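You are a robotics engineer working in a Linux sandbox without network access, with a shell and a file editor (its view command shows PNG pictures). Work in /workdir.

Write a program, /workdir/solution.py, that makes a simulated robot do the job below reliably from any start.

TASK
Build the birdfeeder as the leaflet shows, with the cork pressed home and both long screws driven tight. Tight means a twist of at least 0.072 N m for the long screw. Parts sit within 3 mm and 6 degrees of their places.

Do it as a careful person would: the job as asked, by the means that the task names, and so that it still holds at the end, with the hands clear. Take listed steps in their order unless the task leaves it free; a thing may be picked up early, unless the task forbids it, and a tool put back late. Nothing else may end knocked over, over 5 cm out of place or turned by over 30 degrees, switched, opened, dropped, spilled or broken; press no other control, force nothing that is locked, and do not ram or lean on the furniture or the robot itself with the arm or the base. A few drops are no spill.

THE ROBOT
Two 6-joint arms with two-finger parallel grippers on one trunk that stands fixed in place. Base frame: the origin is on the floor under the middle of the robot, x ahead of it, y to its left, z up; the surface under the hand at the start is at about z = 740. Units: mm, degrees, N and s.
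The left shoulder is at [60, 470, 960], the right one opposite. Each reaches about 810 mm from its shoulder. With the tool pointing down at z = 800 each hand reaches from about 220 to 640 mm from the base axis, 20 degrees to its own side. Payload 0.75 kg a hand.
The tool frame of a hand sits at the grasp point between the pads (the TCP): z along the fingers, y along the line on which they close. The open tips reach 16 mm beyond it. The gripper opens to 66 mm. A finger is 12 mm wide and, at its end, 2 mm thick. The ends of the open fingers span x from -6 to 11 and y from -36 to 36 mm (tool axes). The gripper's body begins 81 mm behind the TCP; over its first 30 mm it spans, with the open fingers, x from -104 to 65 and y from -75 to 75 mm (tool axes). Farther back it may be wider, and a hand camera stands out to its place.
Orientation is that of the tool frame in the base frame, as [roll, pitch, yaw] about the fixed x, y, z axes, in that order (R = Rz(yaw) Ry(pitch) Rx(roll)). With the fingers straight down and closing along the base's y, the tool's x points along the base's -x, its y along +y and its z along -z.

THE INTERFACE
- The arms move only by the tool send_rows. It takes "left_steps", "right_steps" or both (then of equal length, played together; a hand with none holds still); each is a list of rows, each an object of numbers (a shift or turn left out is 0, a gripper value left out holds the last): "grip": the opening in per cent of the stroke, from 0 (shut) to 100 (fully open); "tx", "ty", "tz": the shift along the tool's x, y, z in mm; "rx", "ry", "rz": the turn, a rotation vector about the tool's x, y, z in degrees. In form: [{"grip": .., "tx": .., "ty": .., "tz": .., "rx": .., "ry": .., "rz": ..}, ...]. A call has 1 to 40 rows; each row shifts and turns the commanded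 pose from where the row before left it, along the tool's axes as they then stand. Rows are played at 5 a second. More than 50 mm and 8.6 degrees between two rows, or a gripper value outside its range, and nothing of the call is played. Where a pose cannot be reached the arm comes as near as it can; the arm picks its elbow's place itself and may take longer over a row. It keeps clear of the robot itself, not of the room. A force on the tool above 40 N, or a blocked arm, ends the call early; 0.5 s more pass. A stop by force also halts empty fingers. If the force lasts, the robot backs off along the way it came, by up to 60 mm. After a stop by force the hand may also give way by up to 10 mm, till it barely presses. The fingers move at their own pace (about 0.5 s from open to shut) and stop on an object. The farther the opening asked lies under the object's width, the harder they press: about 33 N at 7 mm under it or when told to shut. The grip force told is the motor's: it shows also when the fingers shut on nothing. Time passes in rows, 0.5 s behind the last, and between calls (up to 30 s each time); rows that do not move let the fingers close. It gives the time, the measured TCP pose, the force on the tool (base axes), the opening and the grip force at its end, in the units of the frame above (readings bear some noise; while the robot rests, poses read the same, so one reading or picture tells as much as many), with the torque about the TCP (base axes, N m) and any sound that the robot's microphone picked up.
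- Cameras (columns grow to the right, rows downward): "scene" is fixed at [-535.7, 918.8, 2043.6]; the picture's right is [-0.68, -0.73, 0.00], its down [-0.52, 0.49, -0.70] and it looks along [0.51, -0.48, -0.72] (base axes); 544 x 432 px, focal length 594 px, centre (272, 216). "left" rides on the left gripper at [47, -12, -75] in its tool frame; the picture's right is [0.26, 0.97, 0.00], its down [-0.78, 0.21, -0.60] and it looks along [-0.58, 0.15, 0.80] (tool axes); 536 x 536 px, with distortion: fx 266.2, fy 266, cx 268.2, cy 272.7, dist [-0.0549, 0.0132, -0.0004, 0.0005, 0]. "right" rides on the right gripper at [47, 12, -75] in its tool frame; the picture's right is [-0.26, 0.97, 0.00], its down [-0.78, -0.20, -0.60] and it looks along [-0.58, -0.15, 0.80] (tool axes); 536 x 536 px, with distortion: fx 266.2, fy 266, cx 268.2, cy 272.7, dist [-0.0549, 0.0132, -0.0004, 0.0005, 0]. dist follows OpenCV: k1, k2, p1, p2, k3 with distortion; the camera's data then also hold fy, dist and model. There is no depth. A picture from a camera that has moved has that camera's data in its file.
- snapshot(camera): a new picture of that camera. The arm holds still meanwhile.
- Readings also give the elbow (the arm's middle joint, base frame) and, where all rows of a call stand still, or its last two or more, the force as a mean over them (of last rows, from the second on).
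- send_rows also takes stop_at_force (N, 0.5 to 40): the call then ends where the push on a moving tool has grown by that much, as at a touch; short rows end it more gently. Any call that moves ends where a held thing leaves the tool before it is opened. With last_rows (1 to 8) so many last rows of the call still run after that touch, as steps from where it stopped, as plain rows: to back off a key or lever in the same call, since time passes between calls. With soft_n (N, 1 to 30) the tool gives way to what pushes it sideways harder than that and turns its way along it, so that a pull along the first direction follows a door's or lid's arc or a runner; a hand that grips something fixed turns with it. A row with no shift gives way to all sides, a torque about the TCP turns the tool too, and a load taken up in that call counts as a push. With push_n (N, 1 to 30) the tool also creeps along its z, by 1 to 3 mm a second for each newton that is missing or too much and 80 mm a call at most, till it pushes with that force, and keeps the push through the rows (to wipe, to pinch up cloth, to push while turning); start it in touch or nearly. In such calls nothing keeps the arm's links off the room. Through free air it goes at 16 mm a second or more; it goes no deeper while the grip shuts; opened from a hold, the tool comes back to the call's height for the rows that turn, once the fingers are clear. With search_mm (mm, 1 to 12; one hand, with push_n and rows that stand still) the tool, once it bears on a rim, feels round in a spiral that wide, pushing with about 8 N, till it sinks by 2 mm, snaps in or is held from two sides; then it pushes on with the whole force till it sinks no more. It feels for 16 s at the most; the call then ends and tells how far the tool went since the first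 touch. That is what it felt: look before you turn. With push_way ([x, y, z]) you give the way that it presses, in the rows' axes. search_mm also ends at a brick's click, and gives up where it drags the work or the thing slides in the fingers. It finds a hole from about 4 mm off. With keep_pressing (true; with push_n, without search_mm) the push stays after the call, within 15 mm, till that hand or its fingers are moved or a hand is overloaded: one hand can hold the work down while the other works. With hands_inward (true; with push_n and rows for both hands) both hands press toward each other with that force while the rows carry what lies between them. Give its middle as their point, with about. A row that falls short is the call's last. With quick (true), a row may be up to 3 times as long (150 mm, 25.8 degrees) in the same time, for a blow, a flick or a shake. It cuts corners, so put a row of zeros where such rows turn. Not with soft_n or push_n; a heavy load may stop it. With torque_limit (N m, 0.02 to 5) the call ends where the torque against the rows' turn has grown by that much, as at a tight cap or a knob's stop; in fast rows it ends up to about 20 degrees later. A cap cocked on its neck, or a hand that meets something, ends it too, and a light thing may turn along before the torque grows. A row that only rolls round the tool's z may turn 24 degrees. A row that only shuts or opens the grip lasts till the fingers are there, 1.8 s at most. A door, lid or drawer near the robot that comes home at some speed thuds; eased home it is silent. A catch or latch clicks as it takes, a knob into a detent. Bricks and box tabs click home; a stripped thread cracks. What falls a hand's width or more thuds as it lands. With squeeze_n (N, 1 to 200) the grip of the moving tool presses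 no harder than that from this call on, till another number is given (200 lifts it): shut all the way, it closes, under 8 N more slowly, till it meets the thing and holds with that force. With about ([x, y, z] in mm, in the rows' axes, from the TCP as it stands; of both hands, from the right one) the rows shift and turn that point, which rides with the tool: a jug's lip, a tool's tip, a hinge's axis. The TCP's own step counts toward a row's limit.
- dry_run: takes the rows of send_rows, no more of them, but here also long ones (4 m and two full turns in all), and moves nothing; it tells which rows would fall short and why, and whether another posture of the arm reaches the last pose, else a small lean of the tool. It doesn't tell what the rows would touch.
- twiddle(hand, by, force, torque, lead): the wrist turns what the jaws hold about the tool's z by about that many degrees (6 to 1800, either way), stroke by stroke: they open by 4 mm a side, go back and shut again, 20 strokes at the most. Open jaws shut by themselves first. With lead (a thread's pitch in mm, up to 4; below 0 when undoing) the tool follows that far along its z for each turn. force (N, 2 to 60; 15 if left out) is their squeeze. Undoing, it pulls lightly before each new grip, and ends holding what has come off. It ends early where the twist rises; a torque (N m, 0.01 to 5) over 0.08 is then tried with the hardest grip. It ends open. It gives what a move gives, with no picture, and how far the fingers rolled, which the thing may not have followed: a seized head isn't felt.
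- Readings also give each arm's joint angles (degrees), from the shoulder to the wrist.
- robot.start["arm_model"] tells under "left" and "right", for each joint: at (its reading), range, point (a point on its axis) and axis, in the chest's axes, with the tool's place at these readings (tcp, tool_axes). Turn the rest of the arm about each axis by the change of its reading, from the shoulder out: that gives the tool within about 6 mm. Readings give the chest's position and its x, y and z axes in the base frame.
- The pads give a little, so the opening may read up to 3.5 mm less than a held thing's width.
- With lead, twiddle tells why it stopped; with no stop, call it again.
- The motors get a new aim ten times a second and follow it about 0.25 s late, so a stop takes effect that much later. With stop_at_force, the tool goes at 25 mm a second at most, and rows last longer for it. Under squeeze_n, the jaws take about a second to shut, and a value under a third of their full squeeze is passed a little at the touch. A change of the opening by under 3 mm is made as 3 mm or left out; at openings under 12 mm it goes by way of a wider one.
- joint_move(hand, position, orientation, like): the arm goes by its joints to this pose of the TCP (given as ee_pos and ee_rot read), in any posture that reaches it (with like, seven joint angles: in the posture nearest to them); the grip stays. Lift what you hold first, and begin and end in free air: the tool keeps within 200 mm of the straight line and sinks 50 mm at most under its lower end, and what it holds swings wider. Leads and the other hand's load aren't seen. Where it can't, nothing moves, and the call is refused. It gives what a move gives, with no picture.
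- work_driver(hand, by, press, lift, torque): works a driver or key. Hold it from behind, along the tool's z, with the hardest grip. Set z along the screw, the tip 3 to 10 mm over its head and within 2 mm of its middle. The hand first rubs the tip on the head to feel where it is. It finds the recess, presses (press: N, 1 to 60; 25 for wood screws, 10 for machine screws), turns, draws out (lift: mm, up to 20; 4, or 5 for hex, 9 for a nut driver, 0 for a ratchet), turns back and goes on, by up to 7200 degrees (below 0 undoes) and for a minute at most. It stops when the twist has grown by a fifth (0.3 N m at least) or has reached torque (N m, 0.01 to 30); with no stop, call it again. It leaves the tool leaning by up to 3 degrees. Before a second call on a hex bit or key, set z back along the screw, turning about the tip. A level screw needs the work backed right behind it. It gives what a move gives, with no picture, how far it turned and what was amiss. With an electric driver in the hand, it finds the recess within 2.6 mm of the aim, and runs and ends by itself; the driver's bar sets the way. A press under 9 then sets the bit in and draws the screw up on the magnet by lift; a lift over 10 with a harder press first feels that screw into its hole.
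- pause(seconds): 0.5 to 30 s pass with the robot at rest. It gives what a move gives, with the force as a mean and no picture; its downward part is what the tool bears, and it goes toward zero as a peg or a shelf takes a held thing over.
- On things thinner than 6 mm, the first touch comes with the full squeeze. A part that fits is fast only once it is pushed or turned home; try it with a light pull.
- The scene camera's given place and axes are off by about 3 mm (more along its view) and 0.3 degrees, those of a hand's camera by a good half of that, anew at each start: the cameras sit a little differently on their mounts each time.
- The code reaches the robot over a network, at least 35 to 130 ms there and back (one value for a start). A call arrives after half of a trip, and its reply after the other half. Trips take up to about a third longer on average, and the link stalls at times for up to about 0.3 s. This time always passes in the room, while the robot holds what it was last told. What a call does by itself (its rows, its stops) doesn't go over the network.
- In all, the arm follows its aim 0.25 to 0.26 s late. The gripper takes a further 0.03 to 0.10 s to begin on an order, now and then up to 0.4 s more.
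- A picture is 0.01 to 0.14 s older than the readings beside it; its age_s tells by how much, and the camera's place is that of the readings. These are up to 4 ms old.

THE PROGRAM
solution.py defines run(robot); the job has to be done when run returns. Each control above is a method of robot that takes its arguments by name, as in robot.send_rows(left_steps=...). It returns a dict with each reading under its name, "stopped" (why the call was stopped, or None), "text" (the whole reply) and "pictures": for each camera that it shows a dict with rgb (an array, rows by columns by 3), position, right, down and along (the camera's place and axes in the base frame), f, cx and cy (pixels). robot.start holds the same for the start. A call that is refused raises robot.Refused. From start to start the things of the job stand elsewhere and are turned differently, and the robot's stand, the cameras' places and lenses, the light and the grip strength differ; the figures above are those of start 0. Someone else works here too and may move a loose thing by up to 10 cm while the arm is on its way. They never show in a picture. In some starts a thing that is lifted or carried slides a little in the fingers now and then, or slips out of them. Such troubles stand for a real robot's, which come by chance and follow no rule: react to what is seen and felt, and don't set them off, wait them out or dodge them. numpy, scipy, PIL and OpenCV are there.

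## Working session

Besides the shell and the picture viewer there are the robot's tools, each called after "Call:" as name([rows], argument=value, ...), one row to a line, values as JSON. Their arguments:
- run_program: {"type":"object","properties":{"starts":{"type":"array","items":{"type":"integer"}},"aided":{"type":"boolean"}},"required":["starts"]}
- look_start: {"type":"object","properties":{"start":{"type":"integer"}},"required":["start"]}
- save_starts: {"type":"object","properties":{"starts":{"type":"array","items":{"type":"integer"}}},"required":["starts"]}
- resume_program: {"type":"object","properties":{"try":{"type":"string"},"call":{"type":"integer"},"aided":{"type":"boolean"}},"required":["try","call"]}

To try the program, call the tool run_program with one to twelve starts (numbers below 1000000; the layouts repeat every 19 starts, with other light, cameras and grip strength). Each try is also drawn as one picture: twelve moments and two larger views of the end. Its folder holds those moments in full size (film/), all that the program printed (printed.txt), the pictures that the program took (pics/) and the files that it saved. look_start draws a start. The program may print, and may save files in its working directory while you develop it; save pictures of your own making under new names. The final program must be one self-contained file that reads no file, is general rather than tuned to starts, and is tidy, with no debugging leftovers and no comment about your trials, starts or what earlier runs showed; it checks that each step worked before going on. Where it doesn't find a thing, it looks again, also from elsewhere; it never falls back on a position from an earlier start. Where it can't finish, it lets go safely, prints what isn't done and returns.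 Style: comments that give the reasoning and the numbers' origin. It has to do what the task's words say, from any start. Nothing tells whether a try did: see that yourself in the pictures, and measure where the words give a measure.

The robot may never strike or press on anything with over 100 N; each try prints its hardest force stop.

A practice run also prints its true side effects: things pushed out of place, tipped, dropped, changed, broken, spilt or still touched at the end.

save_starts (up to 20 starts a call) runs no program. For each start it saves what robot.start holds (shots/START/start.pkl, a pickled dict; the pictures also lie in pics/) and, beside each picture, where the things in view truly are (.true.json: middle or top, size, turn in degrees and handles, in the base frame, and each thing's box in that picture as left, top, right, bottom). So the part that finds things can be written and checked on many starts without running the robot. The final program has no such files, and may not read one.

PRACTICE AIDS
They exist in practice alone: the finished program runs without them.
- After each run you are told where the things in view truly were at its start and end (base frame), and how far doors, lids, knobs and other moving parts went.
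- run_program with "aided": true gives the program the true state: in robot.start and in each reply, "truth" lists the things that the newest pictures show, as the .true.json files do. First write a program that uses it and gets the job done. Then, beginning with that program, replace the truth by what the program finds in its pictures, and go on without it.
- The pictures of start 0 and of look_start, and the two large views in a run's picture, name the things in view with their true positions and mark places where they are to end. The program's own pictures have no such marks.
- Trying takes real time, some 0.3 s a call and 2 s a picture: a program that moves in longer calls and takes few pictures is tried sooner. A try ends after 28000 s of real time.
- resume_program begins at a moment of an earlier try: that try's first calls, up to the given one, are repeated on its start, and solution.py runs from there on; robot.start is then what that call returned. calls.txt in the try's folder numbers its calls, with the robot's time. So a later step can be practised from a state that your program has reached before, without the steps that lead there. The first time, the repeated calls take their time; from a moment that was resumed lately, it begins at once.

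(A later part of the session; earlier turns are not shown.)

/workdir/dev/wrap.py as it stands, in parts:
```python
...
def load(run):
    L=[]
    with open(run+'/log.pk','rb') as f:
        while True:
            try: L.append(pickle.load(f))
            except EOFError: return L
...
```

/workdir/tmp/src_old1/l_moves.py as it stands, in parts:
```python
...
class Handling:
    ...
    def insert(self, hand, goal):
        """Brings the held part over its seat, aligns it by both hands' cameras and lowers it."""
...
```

```bash
cd /workdir; grep -n "=====\|TROUBLE\|heard" runs/029_start78/notes.txt | tail -6; python dev/tr.py 029_start78 395 500 hanger,screw,roof | cut -c1-210 | grep -v "^[0-9]* snap  ||" | head -100
```

```text
350:355  858 ===== pressing the cork
361:365  894 heard snap
369:370  905 ===== the hanger
403:403  989 ===== the screw
497:477 1128 ===== the screw
561:530 1254 ===== pushing the feeder
395 send  go -2 [-0.37 0.52 2.03 0.33 0.18 0.15] || han(1 -0 165 y0 t0) roo(0 1 113 y0 t0)
397 snap  off [ 0.83 -0.64 0.32 0.46 0.17 0.12] sd [0.15 0.22 0.12 0.26 0.08 0.12] 
399 send  || han(0 1 165 y0 t0) roo(0 1 113 y0 t0)
403 snap seated? hanger [0.8 0.68 0.5 ] [0.8 1.27 0.47 0. 0. 0.01]; ===== the screw; plan screw right cost 0.75 grasp [ 31.3 -31.3 86. ] goal [347.7 -46.5 755.9] -179.34 58 
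409 send grip screw 2.60 [1.53 0.23 0.38 0.04 0.09 0.02] 
412 send  || han(0 1 165 y0 t0) scr(78 1 228 y89 t1) roo(0 1 113 y0 t0)
413 send  || han(0 1 165 y0 t0) scr(78 -0 223 y89 t1) roo(0 1 113 y0 t0)
416 snap  off [ 2.4 3.4 140.6 0.7 -0.5 0.3] sd [0.24 0.31 0.37 0.25 0.18 1. ] 
417 send  go 124.90 [-0.5 -0.88 -0.43 0.03 -0.12 0.16] || han(0 1 165 y0 t0) scr(76 1 206 y89 t0) roo(0 1 113 y0 t0)
419 snap  off [ 0.6 1.4 124.1 0.4 -0.2 0.3] sd [0.26 0.29 0.34 0.24 0.19 1.22] 
420 send  go 124.90 [-0.47 0.58 -0.54 0.07 0.12 0.12];  holes [-0.56 -0.37] [ 0.28 -0.35] || han(0 1 165 y0 t0) scr(77 1 206 y89 t0) roo(0 1 113 y0 t0)
421 send  go 114.40 [-1.41 -0.27 -1.18 0.07 0.05 -0.1 ] || han(0 1 165 y0 t0) scr(77 2 195 y89 t0) roo(0 1 113 y0 t0)
422 send  go 104.50 [-0.37 -0.8 -0.36 -0.03 -0.01 -0.06] || han(0 1 165 y0 t0) scr(76 -0 186 y89 t0) roo(0 1 113 y0 t0)
424 snap  off [ -0.7 2.6 103.5 0.9 0.7 0. ] sd [0.35 0.59 0.36 0.4 0.25 1.41] 
425 send  go 104.50 [-1.32 0.01 0.72 0.1 0.28 0.12] || han(1 1 165 y0 t0) scr(76 -0 187 y89 t1) roo(0 1 113 y0 t0)
426 send  go 104.50 [-1.06 0.5 0.32 0.2 0.2 0.08] || han(1 1 165 y0 t0) scr(76 -0 186 y89 t1) roo(0 1 113 y0 t0)
427 send  go 94.00 [-2.86 -2.25 5.72 -0.47 0.61 -0.13] || han(0 1 165 y0 t0) scr(75 1 181 y88 t1) roo(0 1 113 y0 t0)
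428 send  || han(0 1 165 y0 t0) scr(74 1 187 y88 t1) roo(0 1 113 y0 t0)
429 send  go 104.50 [-0.69 -1.76 0.98 -0.31 0.09 -0.08] || han(0 1 165 y0 t0) scr(75 -0 187 y88 t1) roo(0 1 113 y0 t0)
431 snap  off [ -0.3 1. 105.1 0.2 0.2 0. ] sd [0.34 0.57 0.33 0.39 0.24 1.57] 
432 send  go 94.00 [-0.48 -3.56 6.41 -0.91 0.32 -0.21] || han(-2 1 166 y-1 t0) scr(74 -1 182 y87 t1) roo(-2 1 113 y0 t0)
433 send  || han(0 0 165 y-1 t0) scr(75 -1 186 y87 t1) roo(0 1 113 y0 t0)
435 snap  see lr roof MOVED 759 > 1150 [-0.18 0.53 -0.04 -0.02 0.02 -0.48];  see lr hanger MOVED 313 > 721 [-1.23 -0.39 -0. 0.05 -0.01 -0.61];  off [ 0.3 -1.5 103.5 -1.1 0.8 -0.2] 
436 send  go 104.50 [-0.12 0.29 -0.89 0.06 -0.11 -0.12] || han(1 -0 165 y-1 t0) scr(77 -1 185 y87 t1) roo(1 -0 113 y-1 t0)
437 send  go 94.00 [-0.47 -2.59 6.3 -0.8 0.25 -0.07] || han(-1 0 166 y-1 t0) scr(75 -1 182 y87 t1) roo(-1 0 113 y-1 t0)
438 send  || han(1 -0 165 y-1 t0) scr(76 -1 187 y87 t0) roo(0 0 113 y-1 t0)
440 snap  off [ 0. 2.5 104.5 0.8 0.3 -0. ] sd [0.35 0.58 0.31 0.4 0.24 1.86] 
442 send  go 104.50 [-0.02 -0.21 0.38 0.03 0.19 -0.12] || han(0 0 165 y-1 t0) scr(76 -2 187 y87 t1) roo(0 0 113 y-1 t0)
443 send  go 94.00 [-0.25 -2.12 6.15 -0.46 0.22 -0.31] || han(0 0 165 y-1 t0) scr(74 -1 182 y87 t1) roo(0 0 113 y-1 t0)
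444 send  || han(0 0 165 y-1 t0) scr(75 -2 186 y87 t1) roo(0 0 113 y-1 t0)
445 send  go 104.50 [ 0.74 1.14 -0.37 0.02 -0.04 -0.02] || han(0 0 165 y-1 t0) scr(77 -2 186 y88 t1) roo(0 0 113 y-1 t0)
447 snap  see lr base MOVED 308 > 365 [-0.35 -0.23 -0.01 -0.04 -0.03 -0.23];  off [ 1.5 3.1 103.9 0.6 -0.3 0.2] sd [0.36 0.6 0.32 0.42 0.25 1.98] 
448 send  go 104.50 [ 0.33 1.16 -2. 0.18 -0.22 0.07] || han(0 0 165 y-1 t0) scr(77 -2 184 y88 t1) roo(0 0 113 y-1 t0)
449 send  go 94.00 [-1.44 -1.37 6.12 -0.66 0.41 0.04] || han(1 -0 165 y-1 t0) scr(76 -1 182 y87 t1) roo(1 -0 113 y-1 t0)
450 send  || han(0 0 165 y-1 t0) scr(75 -0 187 y88 t1) roo(0 0 113 y-1 t0)
452 snap  off [ -1.8 -2.3 105.4 -1.6 0.9 0.2] sd [0.33 0.53 0.31 0.36 0.23 2.1 ] 
453 send  go 104.50 [-0.28 -2.38 0.78 -0.24 -0.14 -0.03] || han(0 0 165 y-1 t0) scr(75 -1 187 y87 t1) roo(0 0 113 y-1 t0)
454 send  go 104.50 [ 0.09 -0.58 -0.12 0.05 -0.16 -0.03] || han(1 -0 165 y-1 t0) scr(77 -2 186 y88 t1) roo(0 0 113 y-1 t0)
455 send  go 94.00 [-0.28 -5.36 6.75 -0.92 -0.09 -0.02] || han(-1 0 166 y-1 t0) scr(74 -1 182 y86 t1) roo(-2 0 113 y-1 t0)
456 send  || han(0 0 165 y-1 t0) scr(73 -1 187 y87 t1) roo(0 0 113 y-1 t0)
457 send  go 104.50 [ 0.89 -1.3 0.66 -0.35 -0.21 0.04] || han(1 -0 165 y-1 t0) scr(77 -2 187 y86 t1) roo(1 -0 113 y-1 t0)
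459 snap  off [ 1.4 2.8 104.5 0.8 -0.1 0.1] sd [0.36 0.6 0.29 0.39 0.24 2.22] 
460 send  go 104.50 [ 0.32 0.45 -1.7 0.12 -0.18 -0.15] || han(1 -0 165 y-1 t0) scr(78 -2 184 y86 t1) roo(1 -0 113 y-1 t0)
461 send  go 94.00 [-0.49 -1.83 6.4 -0.54 0.15 -0.21] || han(-1 0 165 y-1 t0) scr(76 -2 182 y86 t1) roo(-1 0 113 y-1 t0)
462 send  || han(1 -0 165 y-1 t0) scr(75 -1 188 y86 t0) roo(0 0 113 y-1 t0)
464 snap  off [ 0.4 1.1 105.4 0.2 0.2 -0.1] sd [0.33 0.56 0.3 0.38 0.23 2.32] 
465 send  go 104.50 [-1.35 -0.89 1.47 0.01 0.33 0.22] || han(1 -0 165 y-1 t0) scr(76 -1 188 y86 t0) roo(0 0 113 y-1 t0)
466 send  go 104.50 [ 0.57 2.09 -1.14 0.38 -0.05 0.17] || han(1 -0 165 y-1 t0) scr(78 -2 185 y86 t0) roo(1 -0 113 y-1 t0)
467 send  go 104.50 [-3.45 0.72 0.87 -0.02 0.05 -0.21] || han(1 -0 165 y-1 t0) scr(77 2 187 y86 t1) roo(0 0 113 y-1 t0)
468 send  go 94.00 [-0.88 0.59 -0.4 -0.1 -0.1 0.15] || han(1 -0 165 y-1 t0) scr(77 -0 175 y86 t1) roo(0 0 113 y-1 t0)
469 send  go 75.80 [-0.57 0.42 -0.78 -0.06 -0.1 -0.02] || han(1 -0 165 y-1 t0) scr(77 -1 157 y86 t1) roo(0 0 113 y-1 t0)
470 send  go 58.00 [-0.71 0.75 -0.25 0.18 0.02 0.16] || han(1 -0 165 y-1 t0) scr(77 -1 140 y86 t0) roo(0 0 113 y-1 t0)
472 send  || han(0 0 165 y-1 t0) scr(76 -0 82 y87 t1) roo(0 0 113 y-1 t0)
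477 snap seated? screw [0.16 0.03 1.22] [-0.16 0.03 -1.2 -0.13 -0.66 0. ]; ===== the screw; plan screw right cost 1.05 grasp [ 31.3 -31.3 86. ] goal [346. 103.4 755.8] -179.95 58 
483 send grip screw 3.10 [-0.51 1.27 0. -0.19 -0.07 -0.08] 
486 send  || han(0 0 165 y-1 t0) scr(76 -0 82 y87 t1) scr(-71 1 244 y89 t1) roo(0 0 113 y-1 t0)
487 send  || han(0 0 165 y-1 t0) scr(76 -0 82 y87 t1) scr(-72 -1 221 y89 t0) roo(0 0 113 y-1 t0)
492 snap  off [ 1.6 3.4 139.9 0.6 0.1 -0. ] sd [0.31 0.44 0.35 0.35 0.21 1.01] 
493 join  || han(0 0 165 y-1 t0) scr(76 -0 82 y87 t1) scr(-71 -1 217 y89 t0) roo(0 0 113 y-1 t0)
494 send  go 124.90 [-1.85 -0.43 -2.2 0.16 -0.03 -0.14] || han(0 0 165 y-1 t0) scr(76 -0 82 y87 t1) scr(-73 2 204 y89 t0) roo(0 0 113 y-1 t0)
496 snap  off [ -1.3 1.2 122.3 0.1 0.2 -0.1] sd [0.35 0.39 0.36 0.3 0.24 1.23] 
497 send  go 124.90 [-0.46 2.1 -1.92 0.53 -0.23 -0.11] || han(1 -0 165 y-1 t0) scr(76 -0 82 y87 t2) scr(-71 0 204 y89 t1) roo(0 0 113 y-1 t0)
498 send  go 124.90 [0.25 0.96 3.19 0.05 0.02 0.2 ] || han(1 -0 165 y-1 t0) scr(76 -0 82 y87 t2) scr(-72 -1 209 y-90 t0) roo(0 0 113 y-1 t0)
499 send  go 124.90 [-0.13 0.91 -2.33 0.34 -0.15 0.13];  holes [ 0.22 -0.55] [-0.07 -0.5 ] || han(1 -0 165 y-1 t0) scr(76 -0 82 y87 t2) scr(-73 0 203 y-90 t0) roo(0 0 113 y-1 t0)
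500 send  go 114.40 [ 0.04 0. 1.35 0.05 -0.12 0.05] || han(1 -0 165 y-1 t0) scr(76 -0 82 y87 t2) scr(-73 0 197 y-90 t0) roo(0 0 113 y-1 t0)
```

```bash
cd /workdir; python dev/tr.py 029_start78 501 560 hanger,screw,roof,gable | cut -c1-250 | grep -v "^[0-9]* snap  ||" | sed 's/scr(76 -0 82 y87 t[0-9])//' | head -40; tail -12 runs/029_start78/notes.txt | cut -c1-150; cat runs/029_start78/printed.txt | tail -12
```

```text
501 send  go 104.50 [ 0.51 0.4 1.22 0.15 -0.05 -0.03] || han(1 -0 165 y0 t0)  scr(-73 -2 187 y-90 t0) roo(0 0 113 y0 t0) gab(-75 0 66 y0 t0) gab(75 -0 66 y0 t0)
503 snap  see lr roof MOVED 709 > 1056 [-0.26 0.49 -0.05 0.09 -0.01 0.6 ];  see lr hanger MOVED 258 > 427 [ 1.21 0.38 -0.15 0.1 0.02 1.4 ];  off [ 1.2 2. 105.7 0.4 0.1 0.1] sd [0. 
504 send  go 104.50 [ 0. -2.64 2.52 -0.27 0.04 0.07] || han(1 -0 165 y0 t0)  scr(-75 -2 188 y-90 t1) roo(0 0 113 y0 t0) gab(-75 0 66 y0 t0) gab(75 -0 66 y0 t0)
505 send  go 104.50 [ 0.53 0.5 0.62 0.03 -0.05 0.03] || han(1 -1 165 y0 t0)  scr(-73 -2 186 y-90 t0) roo(-0 -1 113 y0 t0) gab(-75 0 66 y0 t0) gab(75 -0 66 y0 t0)
506 send  go 94.00 [ 0.23 -3.75 7.31 -0.76 -0. -0.05] || han(-2 -1 166 y0 t0) scr(75 -0 82 y87 t1) scr(-76 -2 182 y-90 t1) roo(-2 -1 113 y0 t0) gab(-76 0 66 y0 t2) gab(74 -0 66 y0 t1)
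507 send  || han(-0 -1 165 y0 t0) scr(75 -0 82 y87 t1) scr(-76 -1 187 y-90 t1) roo(-0 -1 113 y0 t0) gab(-75 0 66 y0 t0) gab(75 -0 66 y0 t0)
508 send  go 104.50 [ 0.32 -1.16 0.52 -0.19 -0.19 -0.23] || han(-0 -1 165 y0 t0) scr(75 -0 82 y87 t1) scr(-74 -2 186 y-90 t1) roo(-0 -1 113 y0 t0) gab(-75 0 66 y0 t0) gab(75 -0 66 y0 t0)
510 snap  off [ 0.6 0. 104.7 -0.5 -0.1 -0.2] sd [0.43 0.5 0.44 0.36 0.27 1.57] 
511 send  go 94.00 [ 0.38 -1.36 7. -0.54 0.11 0.19] || han(1 -1 165 y0 t0)  scr(-73 -2 182 y-90 t0) roo(-0 -1 113 y0 t0) gab(-75 0 66 y0 t0) gab(75 -0 66 y0 t0)
512 send  || han(-0 -1 165 y0 t0)  scr(-75 -2 189 y-90 t1) roo(-0 -1 113 y0 t0) gab(-75 0 66 y0 t0) gab(75 -0 66 y0 t0)
513 send  go 104.50 [ 0.61 -0.39 -0.19 -0.07 -0.15 0.07] || han(-0 -1 165 y0 t0)  scr(-73 -2 185 y-90 t0) roo(-0 -1 113 y0 t0) gab(-75 0 66 y0 t0) gab(75 -0 66 y0 t0)
515 snap  off [ 1.3 1.3 103.7 -0.1 -0.1 0.1] sd [0.45 0.5 0.48 0.36 0.28 1.72] 
516 send  go 104.50 [ 0.63 1.11 -0.62 0.26 -0.19 0.19] || han(2 -1 165 y0 t0) scr(77 -0 82 y87 t2) scr(-72 -3 185 y-90 t1) roo(2 -1 113 y0 t0) gab(-75 0 66 y0 t1) gab(76 -0 66 y0 t1)
517 send  go 104.50 [ 0.42 -0.81 1.08 -0.13 -0.08 0.13] || han(-0 -1 165 y0 t0)  scr(-73 -2 186 y-90 t0) roo(-0 -1 113 y0 t0) gab(-75 -1 66 y0 t0) gab(75 -0 66 y0 t0)
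518 send  go 94.00 [-0.08 0.93 -2.23 0.19 0.06 0.22] || han(2 -1 166 y0 t0) scr(77 -0 82 y87 t2) scr(-72 -2 173 y-90 t0) roo(1 -1 113 y0 t0) gab(-74 -1 66 y0 t1) gab(76 -0 66 y0 t1)
519 send  go 74.89 [-0.24 -0.7 -2.05 -0.02 -0.07 -0.12] || han(-0 -1 165 y0 t0)  scr(-73 -2 154 y-90 t0) roo(-0 -1 113 y0 t0) gab(-74 -1 66 y0 t1) gab(75 -0 66 y0 t0)
520 send  go 58.00 [-0.72 0.16 -0.58 0.1 0. -0.17] || han(1 -1 165 y0 t0) scr(77 -0 82 y87 t2) scr(-73 -1 138 y-90 t0) roo(1 -1 113 y0 t0) gab(-74 -1 66 y0 t1) gab(76 -0 66 y0 t0)
521 send  || han(1 -1 165 y0 t0) scr(77 -0 82 y87 t2) scr(-73 -2 139 y-90 t0) roo(1 -1 113 y0 t0) gab(-74 -1 66 y0 t1) gab(76 -0 66 y0 t0)
522 send  || han(-0 -1 165 y0 t0) scr(74 -0 82 y87 t1) scr(-76 -1 82 y-88 t1) roo(-0 -1 113 y0 t0) gab(-75 -1 66 y0 t0) gab(75 -0 66 y0 t0)
530 snap seated? screw [0.04 0. 0.86] [-0.04 -0. -0.86 0.04 -0.18 -0. ]; ===== pushing the feeder; touch left 0.47 [ -54.1 -0. -171.7] 
533 snap  slide base 206 64 [-0. -6.] 
535 snap  slide base 97 37 [-0. -6.] 
537 send  || han(-2 -2 166 y0 t1) scr(75 -1 80 y89 t0) scr(-73 2 82 y-85 t1) roo(-2 -1 114 y0 t1) gab(-75 1 66 y0 t0) gab(74 -1 66 y0 t1)
538 send  || han(-1 -4 165 y2 t0) scr(75 -1 80 y89 t0) scr(-73 -1 85 y87 t0) roo(1 -0 113 y-1 t0) gab(-74 -0 66 y0 t0) gab(75 -1 66 y0 t0)
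539 join  || han(-2 -4 165 y2 t0) scr(75 -1 80 y89 t0) scr(-73 -1 86 y87 t0) roo(0 0 113 y-1 t0) gab(-75 -0 66 y0 t0) gab(74 -1 66 y0 t0)
540 send  || han(-2 -4 165 y2 t0) scr(75 -1 80 y89 t0) scr(-73 -1 89 y87 t0) roo(0 0 113 y-1 t0) gab(-75 -0 66 y0 t0) gab(74 -1 66 y0 t0)
541 snap  slide base 203 61 [-0. -6.]; pushed [ 350.5 -159. 739.5] 91.35 
543 snap  see r hanger MOVED 0 > 555 [-1.82 -4.45 0.88 -0.01 0. 1.71] 
545 snap  see l screw MOVED 0 > 26 [ 0.13 0.16 8.01 -0.79 0.74 0. ]; head [ 0.06 0.15 7.15 -0.75 0.57 -0. ] [0.42 0.43 0.93 0.47 0.36 0.17] 
541 1292 pushed [ 350.5 -159.  739.5] 91.35
541 1292 watch left 21 [1.04 1.08 1.1 ]
541 1292 watch right 7 [0.84 1.04 1.24]
543 1298   see r base  346 [ 0.07 -0.18 -0.01 0.02 -0.  -0.07]
543 1298   see r hanger MOVED 0 > 555 [-1.82 -4.45 0.88 -0.01 0.  1.71]
543 1298   see r roof  346 [-0.01 -0.06 0.09 0.04 -0.01 -0.05]
543 1298   see r screw  0 [0. 0. 0. 0. 0. 0.]
545 1306   see l base  337 [-0.09 0.3 -0.1  0.02 0.04 -0.01]
545 1306   see l hanger  292 [-0.12 -0.15 -0.05 0.07 -0.  0.02]
545 1306   see l roof  371 [-0.  -0.05 0.1 -0.01 -0.01 -0.07]
545 1306   see l screw MOVED 0 > 26 [ 0.13 0.16 8.01 -0.79 0.74 0. ]
545 1306 head [ 0.06 0.15 7.15 -0.75 0.57 -0. ] [0.42 0.43 0.93 0.47 0.36 0.17]
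    points = {hand: watch_points(self.bench, hand, thing, thing.pose(), anchor)[:8] for hand in hands}
                    ~~~~~~~~~~~~^^^^^^^^^^^^^^^^^^^^^^^^^^^^^^^^^^^^^^^^^^^^^^^
  File "/workdir/src/k_plan.py", line 280, in watch_points
    note('watch', watcher.name, len(rated), np.sort([r[0] for r in rated])[:3])  # DEV
    ~~~~^^^^^^^^^^^^^^^^^^^^^^^^^^^^^^^^^^^^^^^^^^^^^^^^^^^^^^^^^^^^^^^^^^^^^^^
  File "<string>", line 40, in note
  File "<string>", line 40, in <genexpr>
    return umr_maximum(a, axis, None, out, keepdims, initial, where)
ValueError: zero-size array to reduction operation maximum which has no identity

calls 545 sim 1306 real 1489 cpu 107 MB 383
```

```bash
cd /workdir; cat src/f_hand.py; sed -n 1,125p src/k_plan.py
```

```text
# ----------------------------------------------------------------------------
# Driving an arm.
# ----------------------------------------------------------------------------
class Trouble(Exception):
    """A step did not work out; it may be tried again."""


DOWN = np.diag([-1.0, 1, -1])
FAST, STEADY, SLOW = 34.0, 12.0, 3.0  # mm a row


def facing(yaw, pitch=0.0, roll=0.0):
    """Tool axes: fingers down, camera looking along the yaw; the pitch swings the fingers that way."""
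    return turn(EZ, yaw) @ turn(EY, -pitch) @ turn(EX, roll) @ DOWN


def size_of(step):
    """A step's length in mm, where the 8.6 degrees allowed to a row count as its 50 mm."""
    twist = to_twist(step)
    return max(np.linalg.norm(twist[:3]), np.linalg.norm(twist[3:]) / DEG * 50 / 8.6)


class Hand(Arm):
    """Each joint is a spring with friction. It trails its aim by a sag, in proportion to gravity's
    torque, and by a band in the direction of travel. Both are added to the aims beforehand; the
    figures are from slow moves to and fro. A millimetre of scatter on each axis remains. A third of it
    belongs to the posture: that share of each free move's error goes into the trim."""
    SAG = np.array([0, 0.16, 0.17, 0.8, 0.31, 0])           # degrees per N m
    BAND = np.array([0.28, 0.12, 0.43, 0.12, 0.11, 0.32])   # degrees; the shoulder's grows with its load

    def __init__(self, bench, name):
        super().__init__(bench.belief, name, bench.robot.start)
        self.bench, self.grasp = bench, None
        self.aim, self.trim = None, np.zeros(3)              # the commanded pose, while it is known
        self.played = 0                                      # rows since it was last told outright

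    def lag(self, q, way):
        T, points, axes = self.links(q)
        weights = [((points[1] + points[2]) / 2, 0.8, 2), ((points[2] + points[3]) / 2, 0.6, 3), (apply(T, (0, 0, -120)), 0.9, 6)]
        if self.held:
            weights.append((apply(T @ self.held.T, self.held.shape.middle), self.held.kind.mass, 6))
        torque = np.zeros(6)
        for at, mass, joints in weights:
            arm = at - points[:joints]
            torque[:joints] += 9.81e-3 * mass * (axes[:joints, 1] * arm[:, 0] - axes[:joints, 0] * arm[:, 1])
        return (self.BAND + np.r_[0, 0.09 * abs(torque[1]), np.zeros(4)]) * way - self.SAG * torque

    def aim_for(self, q, way=0):
        return shifted(self.links(q + self.lag(q, way))[0], self.trim)

    def play_of(self, deviations):
        """The covariance of the held thing's pose, if it shifts and turns between the pads by these deviations."""
        return scatter_about(inv(self.held.T) @ pose(self.grasp.contact), deviations)

    def grip_of(self, width):
        return float(np.clip(width / OPENING * 100, 0, 100))

    def send(self, rows, **options):
        """Where the robot stops, cuts a row short or presses by itself, its commanded pose is no longer known."""
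        aim, self.aim, self.played = self.aim, None, self.played + len(rows)
        reply = self.bench.call('send_rows', **{self.name + '_steps': rows}, **options)
        if not (options or reply['stopped'] or 'out of reach' in reply['text']):
            self.aim = aim
        return reply

    def resume(self):
        """Makes the commanded pose known: rows only tell changes, a joint move tells the pose itself."""
        aim = self.aim_for(self.q)
        try:
            self.bench.call('joint_move', hand=self.name, position=aim[:3, 3].tolist(), like=np.insert(self.q, 2, 0).tolist(),
                            orientation=Rotation.from_matrix(aim[:3, :3]).as_euler('xyz', degrees=True).tolist())
            self.aim, self.played = aim, 0
        except Trouble:
            note('resume refused')  # DEV
            self.aim, self.played = aim if self.aim is None else self.aim, math.inf

    def play(self, aims, width=None):
        """Sends the commanded poses as rows. A stop, by force or because a held thing is lost, is trouble."""
        if self.aim is None:
            self.resume()
        rows = []
        for aim in aims:
            for left in range(math.ceil(size_of(inv(self.aim) @ aim) / 48 + 1e-9), 0, -1):
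                twist = to_twist(inv(self.aim) @ aim) / left
                rows.append(dict(zip(('tx', 'ty', 'tz', 'rx', 'ry', 'rz'), np.r_[twist[:3], twist[3:] / DEG].tolist())))
                self.aim = self.aim @ from_twist(twist)
        if width is not None:
            rows[0]['grip'] = self.grip_of(width)
        for first in range(0, len(rows), 40):
            reply = self.send(rows[first:first + 40])
            if reply['stopped']:
                raise Trouble(f"the {self.name} arm was stopped: {reply['stopped']}")

    def run(self, rows, width=None, touch=False):
        """Plays joint angles, a row each. The last row takes the band away again, or the joints would creep on.
        Over hundreds of rows the robot's sum of them drifts from ours, so in free air it is set right now and then."""
        if self.played > 150 and not touch:
            self.resume()
        self.trim = self.trim * math.exp(-np.linalg.norm(rows[-1] - self.q) / 30)
        way, aims = np.zeros(6), []
        for before, q in zip([self.q, *rows], rows):
            way = np.clip(way + (q - before) / 0.08, -1, 1)
            aims.append(self.aim_for(q, way))
        self.play(aims + [aims[-1]] * 2 + [self.aim_for(rows[-1])], width)
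        if not touch:
            self.trim = self.trim + np.clip((self.links(rows[-1])[0] - self.links(self.q)[0])[:3, 3], -3, 3) / 3

    def follow(self, path, speed, width=None, touch=False):
        """Runs along joint waypoints, easing in and out."""
        path = np.vstack([self.q, path])
        poses = [self.links(q)[0] for q in path]
        steps = [max(size_of(inv(a) @ b), 5 * np.abs(dq).max()) for a, b, dq in zip(poses, poses[1:], np.diff(path, axis=0))]
        length = np.r_[0, np.cumsum(steps)]
        t = np.linspace(0, 1, 3 + math.ceil(1.5 * length[-1] / speed))[1:]
        self.run(np.stack([np.interp(length[-1] * t * t * (3 - 2 * t), length, joint) for joint in path.T], 1), width, touch)

    def trace(self, poses):
        """Goes slowly from pose to pose, with a row's rest at each so that no corner is cut."""
        rows = [self.q]
        for start, goal in zip([self.pose(), *poses], poses):
            count = 2 if np.linalg.norm((goal - start)[:2, 3]) < 3 else 3
            twist = to_twist(inv(start) @ goal)
            rows += [self.joints_for(start @ from_twist(twist * min(k / count, 1)), 1.0) for k in range(1, count + 2)]
        if any(q is None for q in rows):
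            raise Trouble(f'the {self.name} arm cannot reach')
        self.run(rows[1:], touch=True)

    def straight(self, start, goal, margin=1.0):
        """Joint waypoints along a straight line of the true tool, or None."""
        twist = to_twist(inv(start) @ goal)
        count = 1 + int(size_of(from_twist(twist)) / 12)
        path = [self.joints_for(start @ from_twist(twist * (k + 1) / count), margin) for k in range(count)]
        return None if any(q is None for q in path) else path

    def standoff(self, T, by):
        """The pose drawn back along the fingers and, where that is out of reach, toward the camera's side."""
        poses = (T @ pose((aside, 0, -by)) for aside in (0, 10, 20, 40, 70) if aside < by)
        return next((back for back in poses if self.joints_for(back) is not None), None)

    def go(self, goal, speed=STEADY, width=None, touch=False):
        path = None if goal is None else self.straight(self.pose(), goal)
        if path is None:
            raise Trouble(f'the {self.name} arm cannot reach')
        self.follow(path, speed, width, touch)

    def firm_way(self, point=TIP):
        """The way to aim so that the springy joints press the point straight down; both in the tool's axes."""
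        T, points, axes = self.links(self.q)
        moves = np.cross(axes, apply(T, point) - points)
        return T[:3, :3].T @ unit(-(self.SAG * moves[:, 2]) @ moves)

    def withdraw(self, by):
        """A shift in the tool's axes, after a call that has moved the commanded pose by itself."""
        self.aim = None
        self.send([dict(zip(('tx', 'ty', 'tz'), (by / 3).tolist()))] * 3)

    def open_to(self, width):
        reply = self.send([{'grip': self.grip_of(width)}])
        return reply[self.name + '_grip_width']


# ----------------------------------------------------------------------------
# Plans: which hand takes a thing by which grasp, so that it can also put it in its place.
# ----------------------------------------------------------------------------
HOVER = 22.0   # mm over the entry at which a carried part is first measured
LOOK = 55.0    # mm farther back than just clear, from where a thing is first looked at


class Grasp:
    """T: the tool in the thing's frame; the fingers meet it at the point, `beyond` mm behind their ends.
    size: its width there. depth: how far the fingers must draw back to be clear of it. A flat thing
    that is taken askew is held by two edges only: that does for setting it aside, not for seating it."""

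    def __init__(self, point, yaw, pitch, roll, size, opening, depth, cost=0.0, beyond=0.0, round_=False):
        self.contact = TIP - beyond * EZ
        self.T = pose(point, facing(yaw, pitch, roll)) @ pose(-self.contact)
        self.size, self.opening, self.depth = size, opening, depth / math.cos(pitch * DEG)
        self.cost = cost + (pitch / 28) ** 2 + (roll / (16 if round_ else 6)) ** 2
        self.rough = abs(roll) > 6 and not round_

    def holds(self, width):
        """The opening reads up to 3.5 mm less than a held thing's width."""
        return max(self.size - (12 if self.rough else 4.5), 0.6) < width < self.size + 3


@functools.lru_cache(None)
def grasps(kind, odd):
    """The usual grasps lie on a grid of hand angles. For tight places there are 2000 odd ones, drawn from
    between its lines, with the fingers less wide open. The fingers' ends are 10 mm wide, so a pitched hand
    is raised by 5 mm times the pitch's sine."""
    random = np.random.default_rng(0)

    def both(*values):
        return sorted({s * value for value in values for s in SIGNS})

    def each(*choices):
        """Lists stand for ranges, tuples for alternatives."""
        if not odd:
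            return itertools.product(*choices)
        return zip(*(random.uniform(c[0], c[-1], 2000) if isinstance(c, list) else random.choice(c, 2000) for c in choices))

    def sin(degrees):
        return abs(math.sin(degrees * DEG))

    around, spare = both(*range(0, 181, 30)), [0, 6][:1 + odd]
    if kind is BASE:
        return ([Grasp((x, s * 71, 18.5 + 5 * sin(pitch)), yaw, pitch, 0, 8, 22, 18)
                 for x, s, yaw, pitch in each(both(0, 45), SIGNS, (0, 180), both(0, 15, 30))]
                + [Grasp((s * 106, y, 18.5 + 5 * sin(pitch)), yaw, pitch, 0, 8, 22, 18)
                   for y, s, yaw, pitch in each(both(30), SIGNS, (90, 270), both(0, 15, 30))])
    if kind is WEDGE:
        # Rolled by over 12 degrees, the upper finger would meet the slope and ride up on it.
        return [Grasp((x, 0, max(7.3, 2 + (27.5 - less / 2) * sin(roll)) + 5 * sin(pitch)), yaw, pitch, roll, 40, 52 - less, 34,
                      cost=abs(x) / 10)
                for x, yaw, pitch, roll, less in each(both(0, 32), (0, 180), both(0, 10, 20, 30, 40), both(0, 4, 8, 12), spare)]
    if kind is PERCH:
        # The lower finger must stay off the table, which leaves less of it beyond the perch's axis.
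        return [Grasp((0, 0, 0), yaw, pitch, roll, 12, opening, 18, round_=True,
                      beyond=min(3.5, 5.3 - (opening / 2 + 1.5) * sin(roll) - 5 * sin(pitch)))
                for yaw, pitch, roll in each((0, 180), both(0, 12, 24), both(0, 8, 16, 24, 32))
                for opening in [max(24 - abs(roll) / 4, 17)]]
    if kind is GABLE:
        return [Grasp((0, 0, 76), yaw, pitch, roll, 18, 36 - less, 33)
                for yaw, pitch, roll, less in each((90, 270), both(0, 10, 20, 30), both(0, 5), spare)]
    if kind is PANE:
        return [Grasp((0, 0, 50), yaw, pitch, 0, 3, 20, 27) for yaw, pitch in each((0, 180), both(0, 15, 30))]
    if kind is ROOF:
        return [Grasp((0, 0, 32 + 5 * sin(pitch)), yaw, pitch, roll, 44, 58 - less, 19)
                for yaw, pitch, roll, less in each((0, 180), both(0, 12, 24, 34), both(0, 4), spare)]
    if kind is CORK:
        return [Grasp((0, 0, 13.5 + 5 * sin(pitch)), yaw, pitch, roll, 34, 49 - less, 19)
                for yaw, pitch, roll, less in each(around, both(0, 12, 24, 36), both(10 * odd), spare)]
    if kind is HANGER:
        # By the ring's faces; or by its rim, which lets the hand lean across the hanger as well.
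        return ([Grasp((0, 0, 39.5 + 5 * sin(pitch)), yaw, pitch, 0, 4.8, 22, 31)
                 for yaw, pitch in each((0, 180), both(0, 12, 24, 36, 45))]
                + [Grasp((0, 0, 49.7), yaw, pitch, roll, 25, 40 - less, 28, cost=3, round_=True,
                         beyond=min(7, 9.5 - (21.5 - less / 2) * sin(roll)))
                   for yaw, pitch, roll, less in each((90, 270), both(12, 24, 36, 45), both(20 * odd), spare)])
    if kind is SCREW:
        # From the side, under the head, so that the pads hold the shaft itself; and with the camera on the
        # lower side, since from above a finger hides the shaft.
        return [Grasp((0, 0, 108), yaw, pitch * s, 0, 4, 24, 22, cost=8 * (s < 0) - 2, beyond=7)
                for yaw, pitch, s in each(around, [40, 55], SIGNS)]
    # The driver, by its pads; from right behind, unless only a leaning hand can draw it out.
    return [Grasp((0, 0, 138 + abs(pitch) / 3), yaw, pitch, 0, 42, 64, 90, cost=abs(pitch) / 4)
            for pitch, yaw in each([0] if not odd else both(16), (-90, 90))]


def likenesses(kind):
    """The turns of a thing that make no difference to it."""
    if kind is PERCH:
        return [pose(axes=turn(EZ, yaw) @ turn(EX, roll)) for yaw in (0, 180) for roll in range(-32, 33, 8)]
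    return [flat(0, 0, 0, yaw) for yaw in range(0, 360, max(kind.symmetry, 30))]


# Seats leave half a millimetre of play and the arms scatter by more, so a part goes in as by hand: tilted
# and off to one side, one corner first, which then slides to the seat's wall and leads the rest. The
# arm's springiness keeps the forces at a few newtons.
# For each kind: its long axis, the height below which it is safely in, and its poses over the seat as
# (shift along, shift across at the low end and at the high end, height of each end, roll in degrees).
STROKES = {
    WEDGE: (EX, 3.8, ((3, 2.5, 2.5, 12, 19, 3), (3, 2.5, 2.5, 5.5, 12.5, 3), (-3, 2.5, 2.5, 5.5, 12.5, 3),
                      (-2, 2.5, 2.5, 2, 2, 3), (-1, -3, -3, 2, 2, 3), (0, 0, 0, 0, 0, 0))),
    PERCH: (EX, 5.0, ((3.5, 0, 0, 13, 22, 0), (3.5, 0, 0, 4, 13, 0), (-3.5, 0, 0, 4, 13, 0), (-2, 0, 0, 1, 2, 0),
                      (0, 0, 0, 0, 0, 0))),
    GABLE: (EY, 3.0, ((3, 2.5, 2.5, 12, 19.5, 3), (3, 2.5, 2.5, 6, 13.5, 3), (3, -3, -3, 5.5, 13, 3),
                      (-3, -1, -1, 5, 12.5, 1.5), (-2, 0, 0, 2, 4, 0), (0, 0, 0, -2, -2, 0))),
    # A gable leans outward under a tenth of a newton and falls back by itself. So each end of a pane is
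    # lowered clear of its gable, pushed against the face beside the groove, and swept sideways till the
    # groove falls onto it. The first end pushes its gable 7 mm out of the way to let the second down.
    PANE: (EX, 63.0, ((9, 3.5, 3.5, 78, 92, 0), (9, 3.5, 3.5, 63, 80, 0), (2, 3.5, 3.5, 63, 80, 0), (2, -3.5, 0, 63, 80, 0),
                      (-8, 0, 4, 62, 79, 0), (-8, 0, 4, 60, 62, 0), (-1, 0, 4, 60, 61, 0), (-1, 0, -4, 60, 60, 0),
                      (0, 0, 0, 57, 57, 0))),
}


@functools.lru_cache(None)
def stroke(kind, sign):
    """The part's poses in its seat's frame; the sign tells which end goes first."""
    axis, _, rows = STROKES[kind]
    along, across, length = sign * axis, np.cross(EZ, axis), 2 * kind.shape.half @ axis
    poses = []
    for shift, low_y, high_y, low_z, high_z, roll in rows:
```

```bash
cd /workdir; for s in 57 65 71 72 74 79; do echo == $s; n=$(grep "===== pushing" runs/029_start$s/notes.txt | head -1 | awk '{print $1}'); python dev/tr.py 029_start$s $n 2000 "long screw,hanger" | grep -v "^[0-9]* [a-z]*  || " | grep "drive \|pushed\|=====\|head\|heard" | cut -c1-60,130-260 | head -0; python dev/tr.py 029_start$s $n 2000 "long screw,hanger" | grep "||" | sed 's/ .*||//' | awk '{print}' | cut -c1-90 | awk 'NR<=3 || /t[3-9]/' | head -5; grep "drive \|heard" runs/029_start$s/notes.txt | tail -22 | cut -c1-110; done 2>&1 | head -120
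```

```text
== 57
506 lon(75 -0 80 y88 t0) lon(-75 0 80 y59 t0) han(1 -1 165 y0 t0)
513 lon(75 -0 80 y88 t0) han(1 -1 165 y0 t0)
515 lon(75 -0 80 y87 t0) han(-0 -1 165 y0 t0)
373  829 heard snap
543 1219 drive None [-0.19, 0.12, 0.03] [5.0, 4.7, 9.9] [ 0.4  0.61 -4.07 -0.89 -0.7  0.08]
544 1222 drive None [-0.08, 0.07, 0.03] [4.4, 4.4, 10.1] [ 0.57 0.54 -6.22 -1.21 -0.98 0.08]
545 1224 heard click
545 1224 drive None [-0.16, -0.09, 0.32] [4.9, 5.3, 9.5] [ 1.2  1.98 -7.8 -1.5 -0.89 1.07]
556 1244 drive None [-0.2, 0.19, 0.03] [5.3, 8.9, 9.8] [ 0.64 0.19 -2.09 -0.72 -0.84 0.13]
557 1247 drive None [-0.12, 0.12, 0.06] [6.3, 9.7, 11.1] [ 0.63 -0.1 -3.95 -0.93 -1.13 0.12]
558 1249 drive None [0.0, 0.06, 0.03] [5.0, 7.4, 9.1] [ 0.61 0.17 -5.24 -0.94 -1.23 0.11]
559 1252 heard click
559 1252 drive None [-0.13, -0.12, 0.31] [6.6, 9.3, 10.8] [ 1.05 0.86 -7.09 -1.44 -1.32 1. ]
== 65
490 lon(75 0 82 y-90 t2) lon(-75 -0 80 y54 t0) han(1 -0 165 y1 t0)
498 lon(75 0 82 y89 t2) lon(-75 -1 80 y54 t0) han(1 -0 165 y1 t0)
499 lon(75 0 82 y87 t2) lon(-75 -0 80 y54 t0) han(0 0 165 y0 t0)
528 1212 drive None [-0.09, 0.16, -0.06] [2.4, 4.8, 9.7] [ 0.23 1.4 -3.61 -1.1 -1.13 0.23]
529 1215 drive None [0.07, 0.01, -0.06] [-0.3, 1.9, 6.8] [-0.41 1.84 -3.62 -1.2 -1.23 0.25]
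530 1217 drive None [-0.15, 0.2, -0.07] [2.9, 4.0, 11.7] [-0.43 1.48 -3.72 -1.52 -1.4  0.18]
531 1220 drive None [0.09, -0.04, -0.06] [-1.7, 1.7, 6.9] [-0.53 1.58 -3.62 -1.52 -1.4  0.18]
532 1222 drive None [-0.12, 0.17, -0.06] [3.7, 3.4, 12.8] [-0.22 1.13 -3.63 -1.73 -1.59 0.21]
533 1225 drive None [-0.02, 0.0, -0.12] [-2.2, 0.1, 9.2] [-0.78 1.52 -3.63 -1.62 -1.5  0.19]
534 1227 drive None [-0.12, 0.14, -0.08] [-1.3, 3.0, 11.3] [-0.78 1.52 -3.63 -1.62 -1.5  0.19]
535 1230 drive None [-0.02, 0.02, -0.08] [-2.4, -1.0, 7.2] [-0.88 1.62 -3.73 -1.62 -1.5  0.2 ]
536 1233 drive None [0.0, 0.16, -0.09] [0.0, 1.5, 9.8] [-0.88 1.52 -3.73 -1.62 -1.5  0.2 ]
537 1235 drive None [0.05, -0.01, -0.06] [-3.0, -0.5, 7.8] [-0.98 1.53 -3.73 -1.62 -1.5  0.2 ]
550 1256 drive None [-0.26, 0.08, -0.12] [4.7, 2.7, 8.7] [-6.42 0.63 -9.42 -1.12 -0.67 -0.08]
561 1272 drive None [-0.1, -0.02, -0.12] [4.5, 3.5, 9.3] [ 0.92 -3.08 -2.29 -1.46 -1.29 0.07]
562 1274 drive None [0.18, -0.12, -0.11] [3.6, 3.7, 6.1] [ 2.07 -0.26 -5.33 -1.48 -1.59 0.22]
563 1277 drive None [0.22, -0.16, -0.08] [6.5, 6.2, 8.0] [ 2.57 -0.66 -6.74 -1.78 -1.88 0.38]
564 1280 drive None [0.02, -0.24, 0.17] [6.1, 5.9, 10.0] [ 1.69 0.95 -8.64 -1.86 -1.98 0.71]
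565 1282 heard click
565 1282 drive None [0.18, -0.24, 0.39] [2.6, 4.8, 8.8] [ 2.19 3.28 -8.93 -1.79 -1.8  1.7 ]
578 1306 drive None [-0.15, 0.22, -0.05] [5.1, 8.2, 8.0] [ 2.11 0.29 -2.43 -1.01 -0.68 0.07]
579 1309 drive None [-0.12, 0.16, -0.09] [5.6, 8.4, 8.1] [ 2.49 0.49 -4.05 -1.22 -0.86 0.12]
580 1312 drive None [0.01, 0.02, -0.08] [5.2, 7.6, 8.8] [ 2.11 0.59 -5.96 -1.53 -0.94 0.18]
581 1314 drive None [-0.37, -0.16, 0.51] [6.0, 9.3, 10.3] [ 2.34 0.42 -7.42 -1.75 -0.77 1.3 ]
582 1315 heard click
== 71
472 lon(75 -0 80 y86 t0) lon(-75 1 80 y-62 t0) han(1 -0 165 y0 t0)
478 lon(75 -0 80 y86 t0) han(1 -0 165 y0 t0)
480 lon(75 0 80 y87 t0) han(-1 1 165 y0 t0)
333  828 heard snap
508 1242 drive None [0.02, 0.28, 0.09] [5.5, 3.8, 9.5] [ 0.53 0.23 -3.42 -0.9 -0.76 0.11]
509 1245 drive None [0.11, 0.11, 0.07] [6.7, 4.0, 10.4] [ 0.51 0.29 -5.29 -1.19 -0.93 -0.15]
510 1247 drive None [-0.3, -0.16, 0.38] [6.0, 4.8, 9.5] [ 0.56 0.57 -6.98 -1.51 -0.74 0.5 ]
511 1249 heard click
520 1266 drive None [-0.07, 0.14, 0.12] [9.2, 9.7, 10.4] [-0.67 -1.  -3.62 -0.86 -0.77 -0.29]
521 1269 drive None [-0.09, 0.17, 0.11] [7.5, 7.9, 9.2] [-0.78 -0.64 -5.49 -0.95 -0.96 -0.45]
522 1272 drive None [-0.02, 0.13, 0.07] [6.9, 7.4, 9.4] [-0.88 -0.58 -7.19 -1.05 -1.06 -0.51]
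523 1274 heard click
523 1274 drive None [-0.13, -0.1, 0.33] [7.2, 9.3, 10.4] [-0.  0.42 -7.65 -1.47 -1.06 0.15]
== 72
483 lon(-75 -1 80 y-90 t0) lon(75 -0 80 y-89 t0) han(0 1 165 y0 t0)
491 lon(-75 0 80 y89 t0) lon(75 -0 80 y-90 t0) han(-1 1 165 y-1 t0)
518 lon(-75 0 80 y89 t0) lon(75 -0 80 y44 t0) han(-1 1 165 y-1 t0)
342  797 heard snap
519 1218 drive None [-0.12, -0.16, -0.1] [7.0, 6.5, 9.0] [-0.67 -1.33 -5.75 -1.34 -1.  0.18]
520 1221 drive None [0.02, -0.29, -0.09] [7.1, 6.9, 7.6] [-1.18 -1.26 -7.53 -1.54 -1.19 0.22]
521 1223 drive None [0.04, -0.25, -0.03] [6.5, 5.5, 9.6] [-1.09 -1.  -9.15 -1.53 -1.38 0.34]
522 1226 heard click
522 1226 drive None [0.05, -0.24, 0.38] [4.6, 5.4, 10.3] [-0.64 0.94 -9.55 -1.57 -1.44 1.55]
536 1257 drive None [-0.17, 0.02, -0.06] [5.9, 6.8, 7.5] [ 1.42 -1.57 -2.34 0.37 -1.3 -0.18]
537 1259 drive None [-0.09, -0.04, -0.12] [6.4, 9.6, 10.2] [ 1.57 -1.67 -4.2  0.55 -1.61 -0.15]
538 1262 drive None [-0.13, -0.02, -0.11] [6.0, 10.0, 10.7] [ 1.3 -1.73 -5.79 0.64 -1.71 -0.02]
539 1264 heard click
539 1264 drive None [0.03, -0.27, 0.42] [6.7, 8.2, 9.1] [ 1.26 0.16 -7.12 0.69 -2.12 1.49]
== 74
467 lon(-73 -1 80 y57 t1) lon(76 0 82 y-90 t2) han(1 -1 165 y1 t0)
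474 lon(-75 0 80 y57 t0) lon(75 -0 82 y89 t2) han(0 0 165 y0 t0)
475 lon(-75 0 80 y57 t0) lon(75 -1 82 y89 t2) han(0 0 165 y0 t0)
359  814 heard snap
503 1167 drive None [0.0, 0.13, 0.13] [5.2, 3.9, 9.5] [ 1.04 -2.27 -1.19 -1.3 -1.02 0.14]
504 1169 drive None [0.0, 0.21, 0.12] [4.4, 2.7, 12.2] [ 0.87 -2.03 -1.38 -1.51 -1.21 0.13]
505 1172 drive None [-0.04, 0.18, 0.09] [3.0, 2.5, 10.8] [ 0.91 -2.07 -1.37 -1.72 -1.3  0.13]
506 1174 drive None [0.03, 0.09, 0.12] [1.9, 1.5, 9.9] [ 0.41 -0.96 -1.18 -1.71 -1.3  0.13]
507 1177 drive None [0.13, -0.04, 0.12] [1.0, -0.3, 8.1] [ 0.77 -1.24 -1.17 -1.82 -1.4  0.13]
508 1180 drive None [-0.01, 0.14, 0.14] [2.3, 1.2, 11.3] [ 0.67 -0.94 -1.17 -1.82 -1.4  0.13]
509 1182 drive None [0.02, 0.02, 0.13] [1.4, -0.1, 10.2] [ 0.35 -1.68 -1.07 -2.02 -1.39 0.13]
510 1185 drive None [0.04, -0.05, 0.13] [-0.3, -0.6, 10.8] [ 0.15 -1.58 -1.17 -2.02 -1.39 0.13]
511 1187 drive None [0.11, -0.08, 0.05] [-0.9, -0.4, 6.0] [ 0.15 -1.27 -1.07 -2.02 -1.39 0.13]
512 1190 drive None [-0.07, 0.09, 0.08] [1.5, 0.1, 12.5] [ 0.05 -1.17 -1.17 -2.02 -1.39 0.13]
522 1204 drive None [-0.11, 0.21, 0.02] [5.6, 4.7, 10.6] [-0.23 -0.44 -4.49 -1.08 -0.76 -0.17]
523 1207 drive None [0.05, 0.04, 0.02] [5.7, 3.6, 8.3] [-0.42 -0.3 -7.08 -1.29 -0.95 -0.19]
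524 1210 drive None [-0.3, -0.23, 0.45] [6.1, 5.0, 11.0] [-0.27 -0.29 -8.58 -1.7 -1.05 0.49]
525 1211 heard click
540 1244 drive None [-0.31, 0.27, 0.04] [5.8, 8.4, 10.8] [ 0.  -0.09 -3.61 0.45 -0.99 -0.1 ]
541 1247 drive None [-0.15, 0.11, 0.01] [6.2, 7.1, 10.1] [ 0.16 -0.03 -5.3  0.54 -1.3 -0.13]
542 1250 drive None [-0.12, 0.12, 0.0] [8.0, 8.4, 10.5] [-0.06 0.05 -7.09 0.64 -1.3 -0.14]
543 1252 heard click
543 1252 drive None [-0.09, -0.09, 0.69] [4.9, 5.4, 8.8] [ 0.48 2.51 -7.57 0.64 -1.82 1.03]
544 1253 heard click
== 79
501 lon(-75 -0 80 y-83 t0) lon(75 0 80 y-60 t0) han(-1 -1 165 y1 t0)
510 lon(-75 -0 80 y-83 t0) lon(75 0 80 y-60 t0) han(-2 -0 165 y1 t0)
511 lon(-75 0 80 y-84 t0) lon(75 -1 80 y-61 t0) han(-1 0 165 y0 t0)
392  946 heard snap
537 1302 drive None [-0.17, 0.14, -0.03] [5.0, 4.3, 8.1] [ 0.81 0.07 -3.44 -0.94 -0.67 -0.01]
538 1305 drive None [-0.06, -0.02, -0.03] [6.4, 4.2, 9.7] [ 1.21 -0.1 -5.14 -1.34 -0.97 -0.02]
539 1307 drive None [-0.03, -0.18, 0.08] [4.0, 4.4, 7.3] [ 0.74 0.15 -7.32 -1.54 -1.17 0.07]
540 1310 heard click
540 1310 drive None [-0.07, -0.07, 0.32] [6.0, 5.1, 11.4] [ 1.06 1.14 -7.73 -1.74 -1.19 0.96]
556 1351 drive None [-0.38, 0.27, 0.06] [6.8, 7.6, 9.5] [-0.41 0.42 -1.72 -0.51 -0.68 0.04]
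557 1354 drive None [-0.38, 0.27, 0.09] [6.8, 8.3, 9.8] [-0.37 0.46 -3.31 -0.61 -0.88 0.03]
558 1356 drive None [-0.26, 0.2, 0.08] [7.5, 8.7, 10.5] [-0.53 0.32 -5.01 -0.81 -1.08 0.01]
559 1359 heard click
559 1359 drive None [-0.27, 0.02, 0.45] [6.2, 6.6, 10.2] [-0.01 1.06 -6.35 -1.11 -0.99 0.71]
560 1360 heard click
```

```bash
cd /workdir; python dev/tr.py 029_start78 530 545 "@base,@roof,@hanger" all | cut -c1-220; python - <<'E'
import sys; sys.path.insert(0,'/workdir/dev')
import wrap as W
L=W.load('/workdir/runs/029_start78')
for n in range(533,542): print(n,L[n][0],len(L[n][1].get('left_steps',[])),L[n][2].get('left_ee_pos'),L[n][2].get('left_force'),L[n][2].get('heard'))
E
python dev/ov.py 029_start78 535,541,543,545 740
```

```text
530 snap  see l base 510 [ 0.59 0.11 -0.16 0.02 -0.02 0.04];  see l hanger 209 [-0.06 -0.42 -0.23 0.08 -0.03 0.03];  see l roof 579 [-0.02 0.09 0.04 0.04 -0.02 0.11];  see l screw || @ba(341 31 754 y-89 t0) @ro(340 31 85
533 snap  see l base 413 [ 0.03 0.06 0.14 0.08 -0.01 0.06];  slide base 206 64 [-0. -6.] 
535 snap  see l base 332 [ 0.14 -0.15 0.25 0.04 -0. 0.04];  slide base 97 37 [-0. -6.];  settle [-0.98 0.62 -1.19] 
536 send  settle [ 0.65 -0.57 0.63] 
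537 send  || @ba(345 -91 754 y-88 t0) @ro(344 -89 854 y-88 t1) @ha(343 -89 906 y92 t1)
538 send  || @ba(347 -156 754 y-88 t0) @ro(347 -157 853 y-89 t0) @ha(343 -155 905 y94 t0)
539 join  || @ba(347 -157 754 y-88 t0) @ro(347 -157 853 y-89 t0) @ha(343 -155 905 y94 t0)
541 snap  see l base 457 [-3.06 -2.8 0.05 0.01 0. 0.74];  slide base 203 61 [-0. -6.]; pushed [ 350.5 -159. 739.5] 91.35; watch left 21 [1.04 1.08 1.1 ]; watch right 7 [0.84 1.04  
543 snap  see r base 346 [ 0.07 -0.18 -0.01 0.02 -0. -0.07];  see r hanger MOVED 0 > 555 [-1.82 -4.45 0.88 -0.01 0. 1.71];  see r roof 346 [-0.01 -0.06 0.09 0.04 -0.01 -0.05];  se 
545 snap  see l base 337 [-0.09 0.3 -0.1 0.02 0.04 -0.01];  see l hanger 292 [-0.12 -0.15 -0.05 0.07 -0. 0.02];  see l roof 371 [-0. -0.05 0.1 -0.01 -0.01 -0.07];  see l screw MOV 
533 snapshot 0 None None None
534 send_rows 12 [334.7, 168.5, 789.1] [-1.6, 0.5, -0.9] None
535 snapshot 0 None None None
536 send_rows 12 [336.5, 153.3, 771.4] [1.0, 0.3, -1.0] None
537 send_rows 40 [341.8, 30.0, 766.2] [-7.2, 12.2, 4.8] None
538 send_rows 31 [345.9, -34.0, 764.3] [2.1, 1.1, -2.4] None
539 joint_move 0 [346.2, -34.4, 764.8] [1.2, -1.8, 0.2] None
540 send_rows 15 [344.2, 9.6, 825.5] [-5.3, 5.6, -0.9] None
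541 snapshot 0 None None None
```

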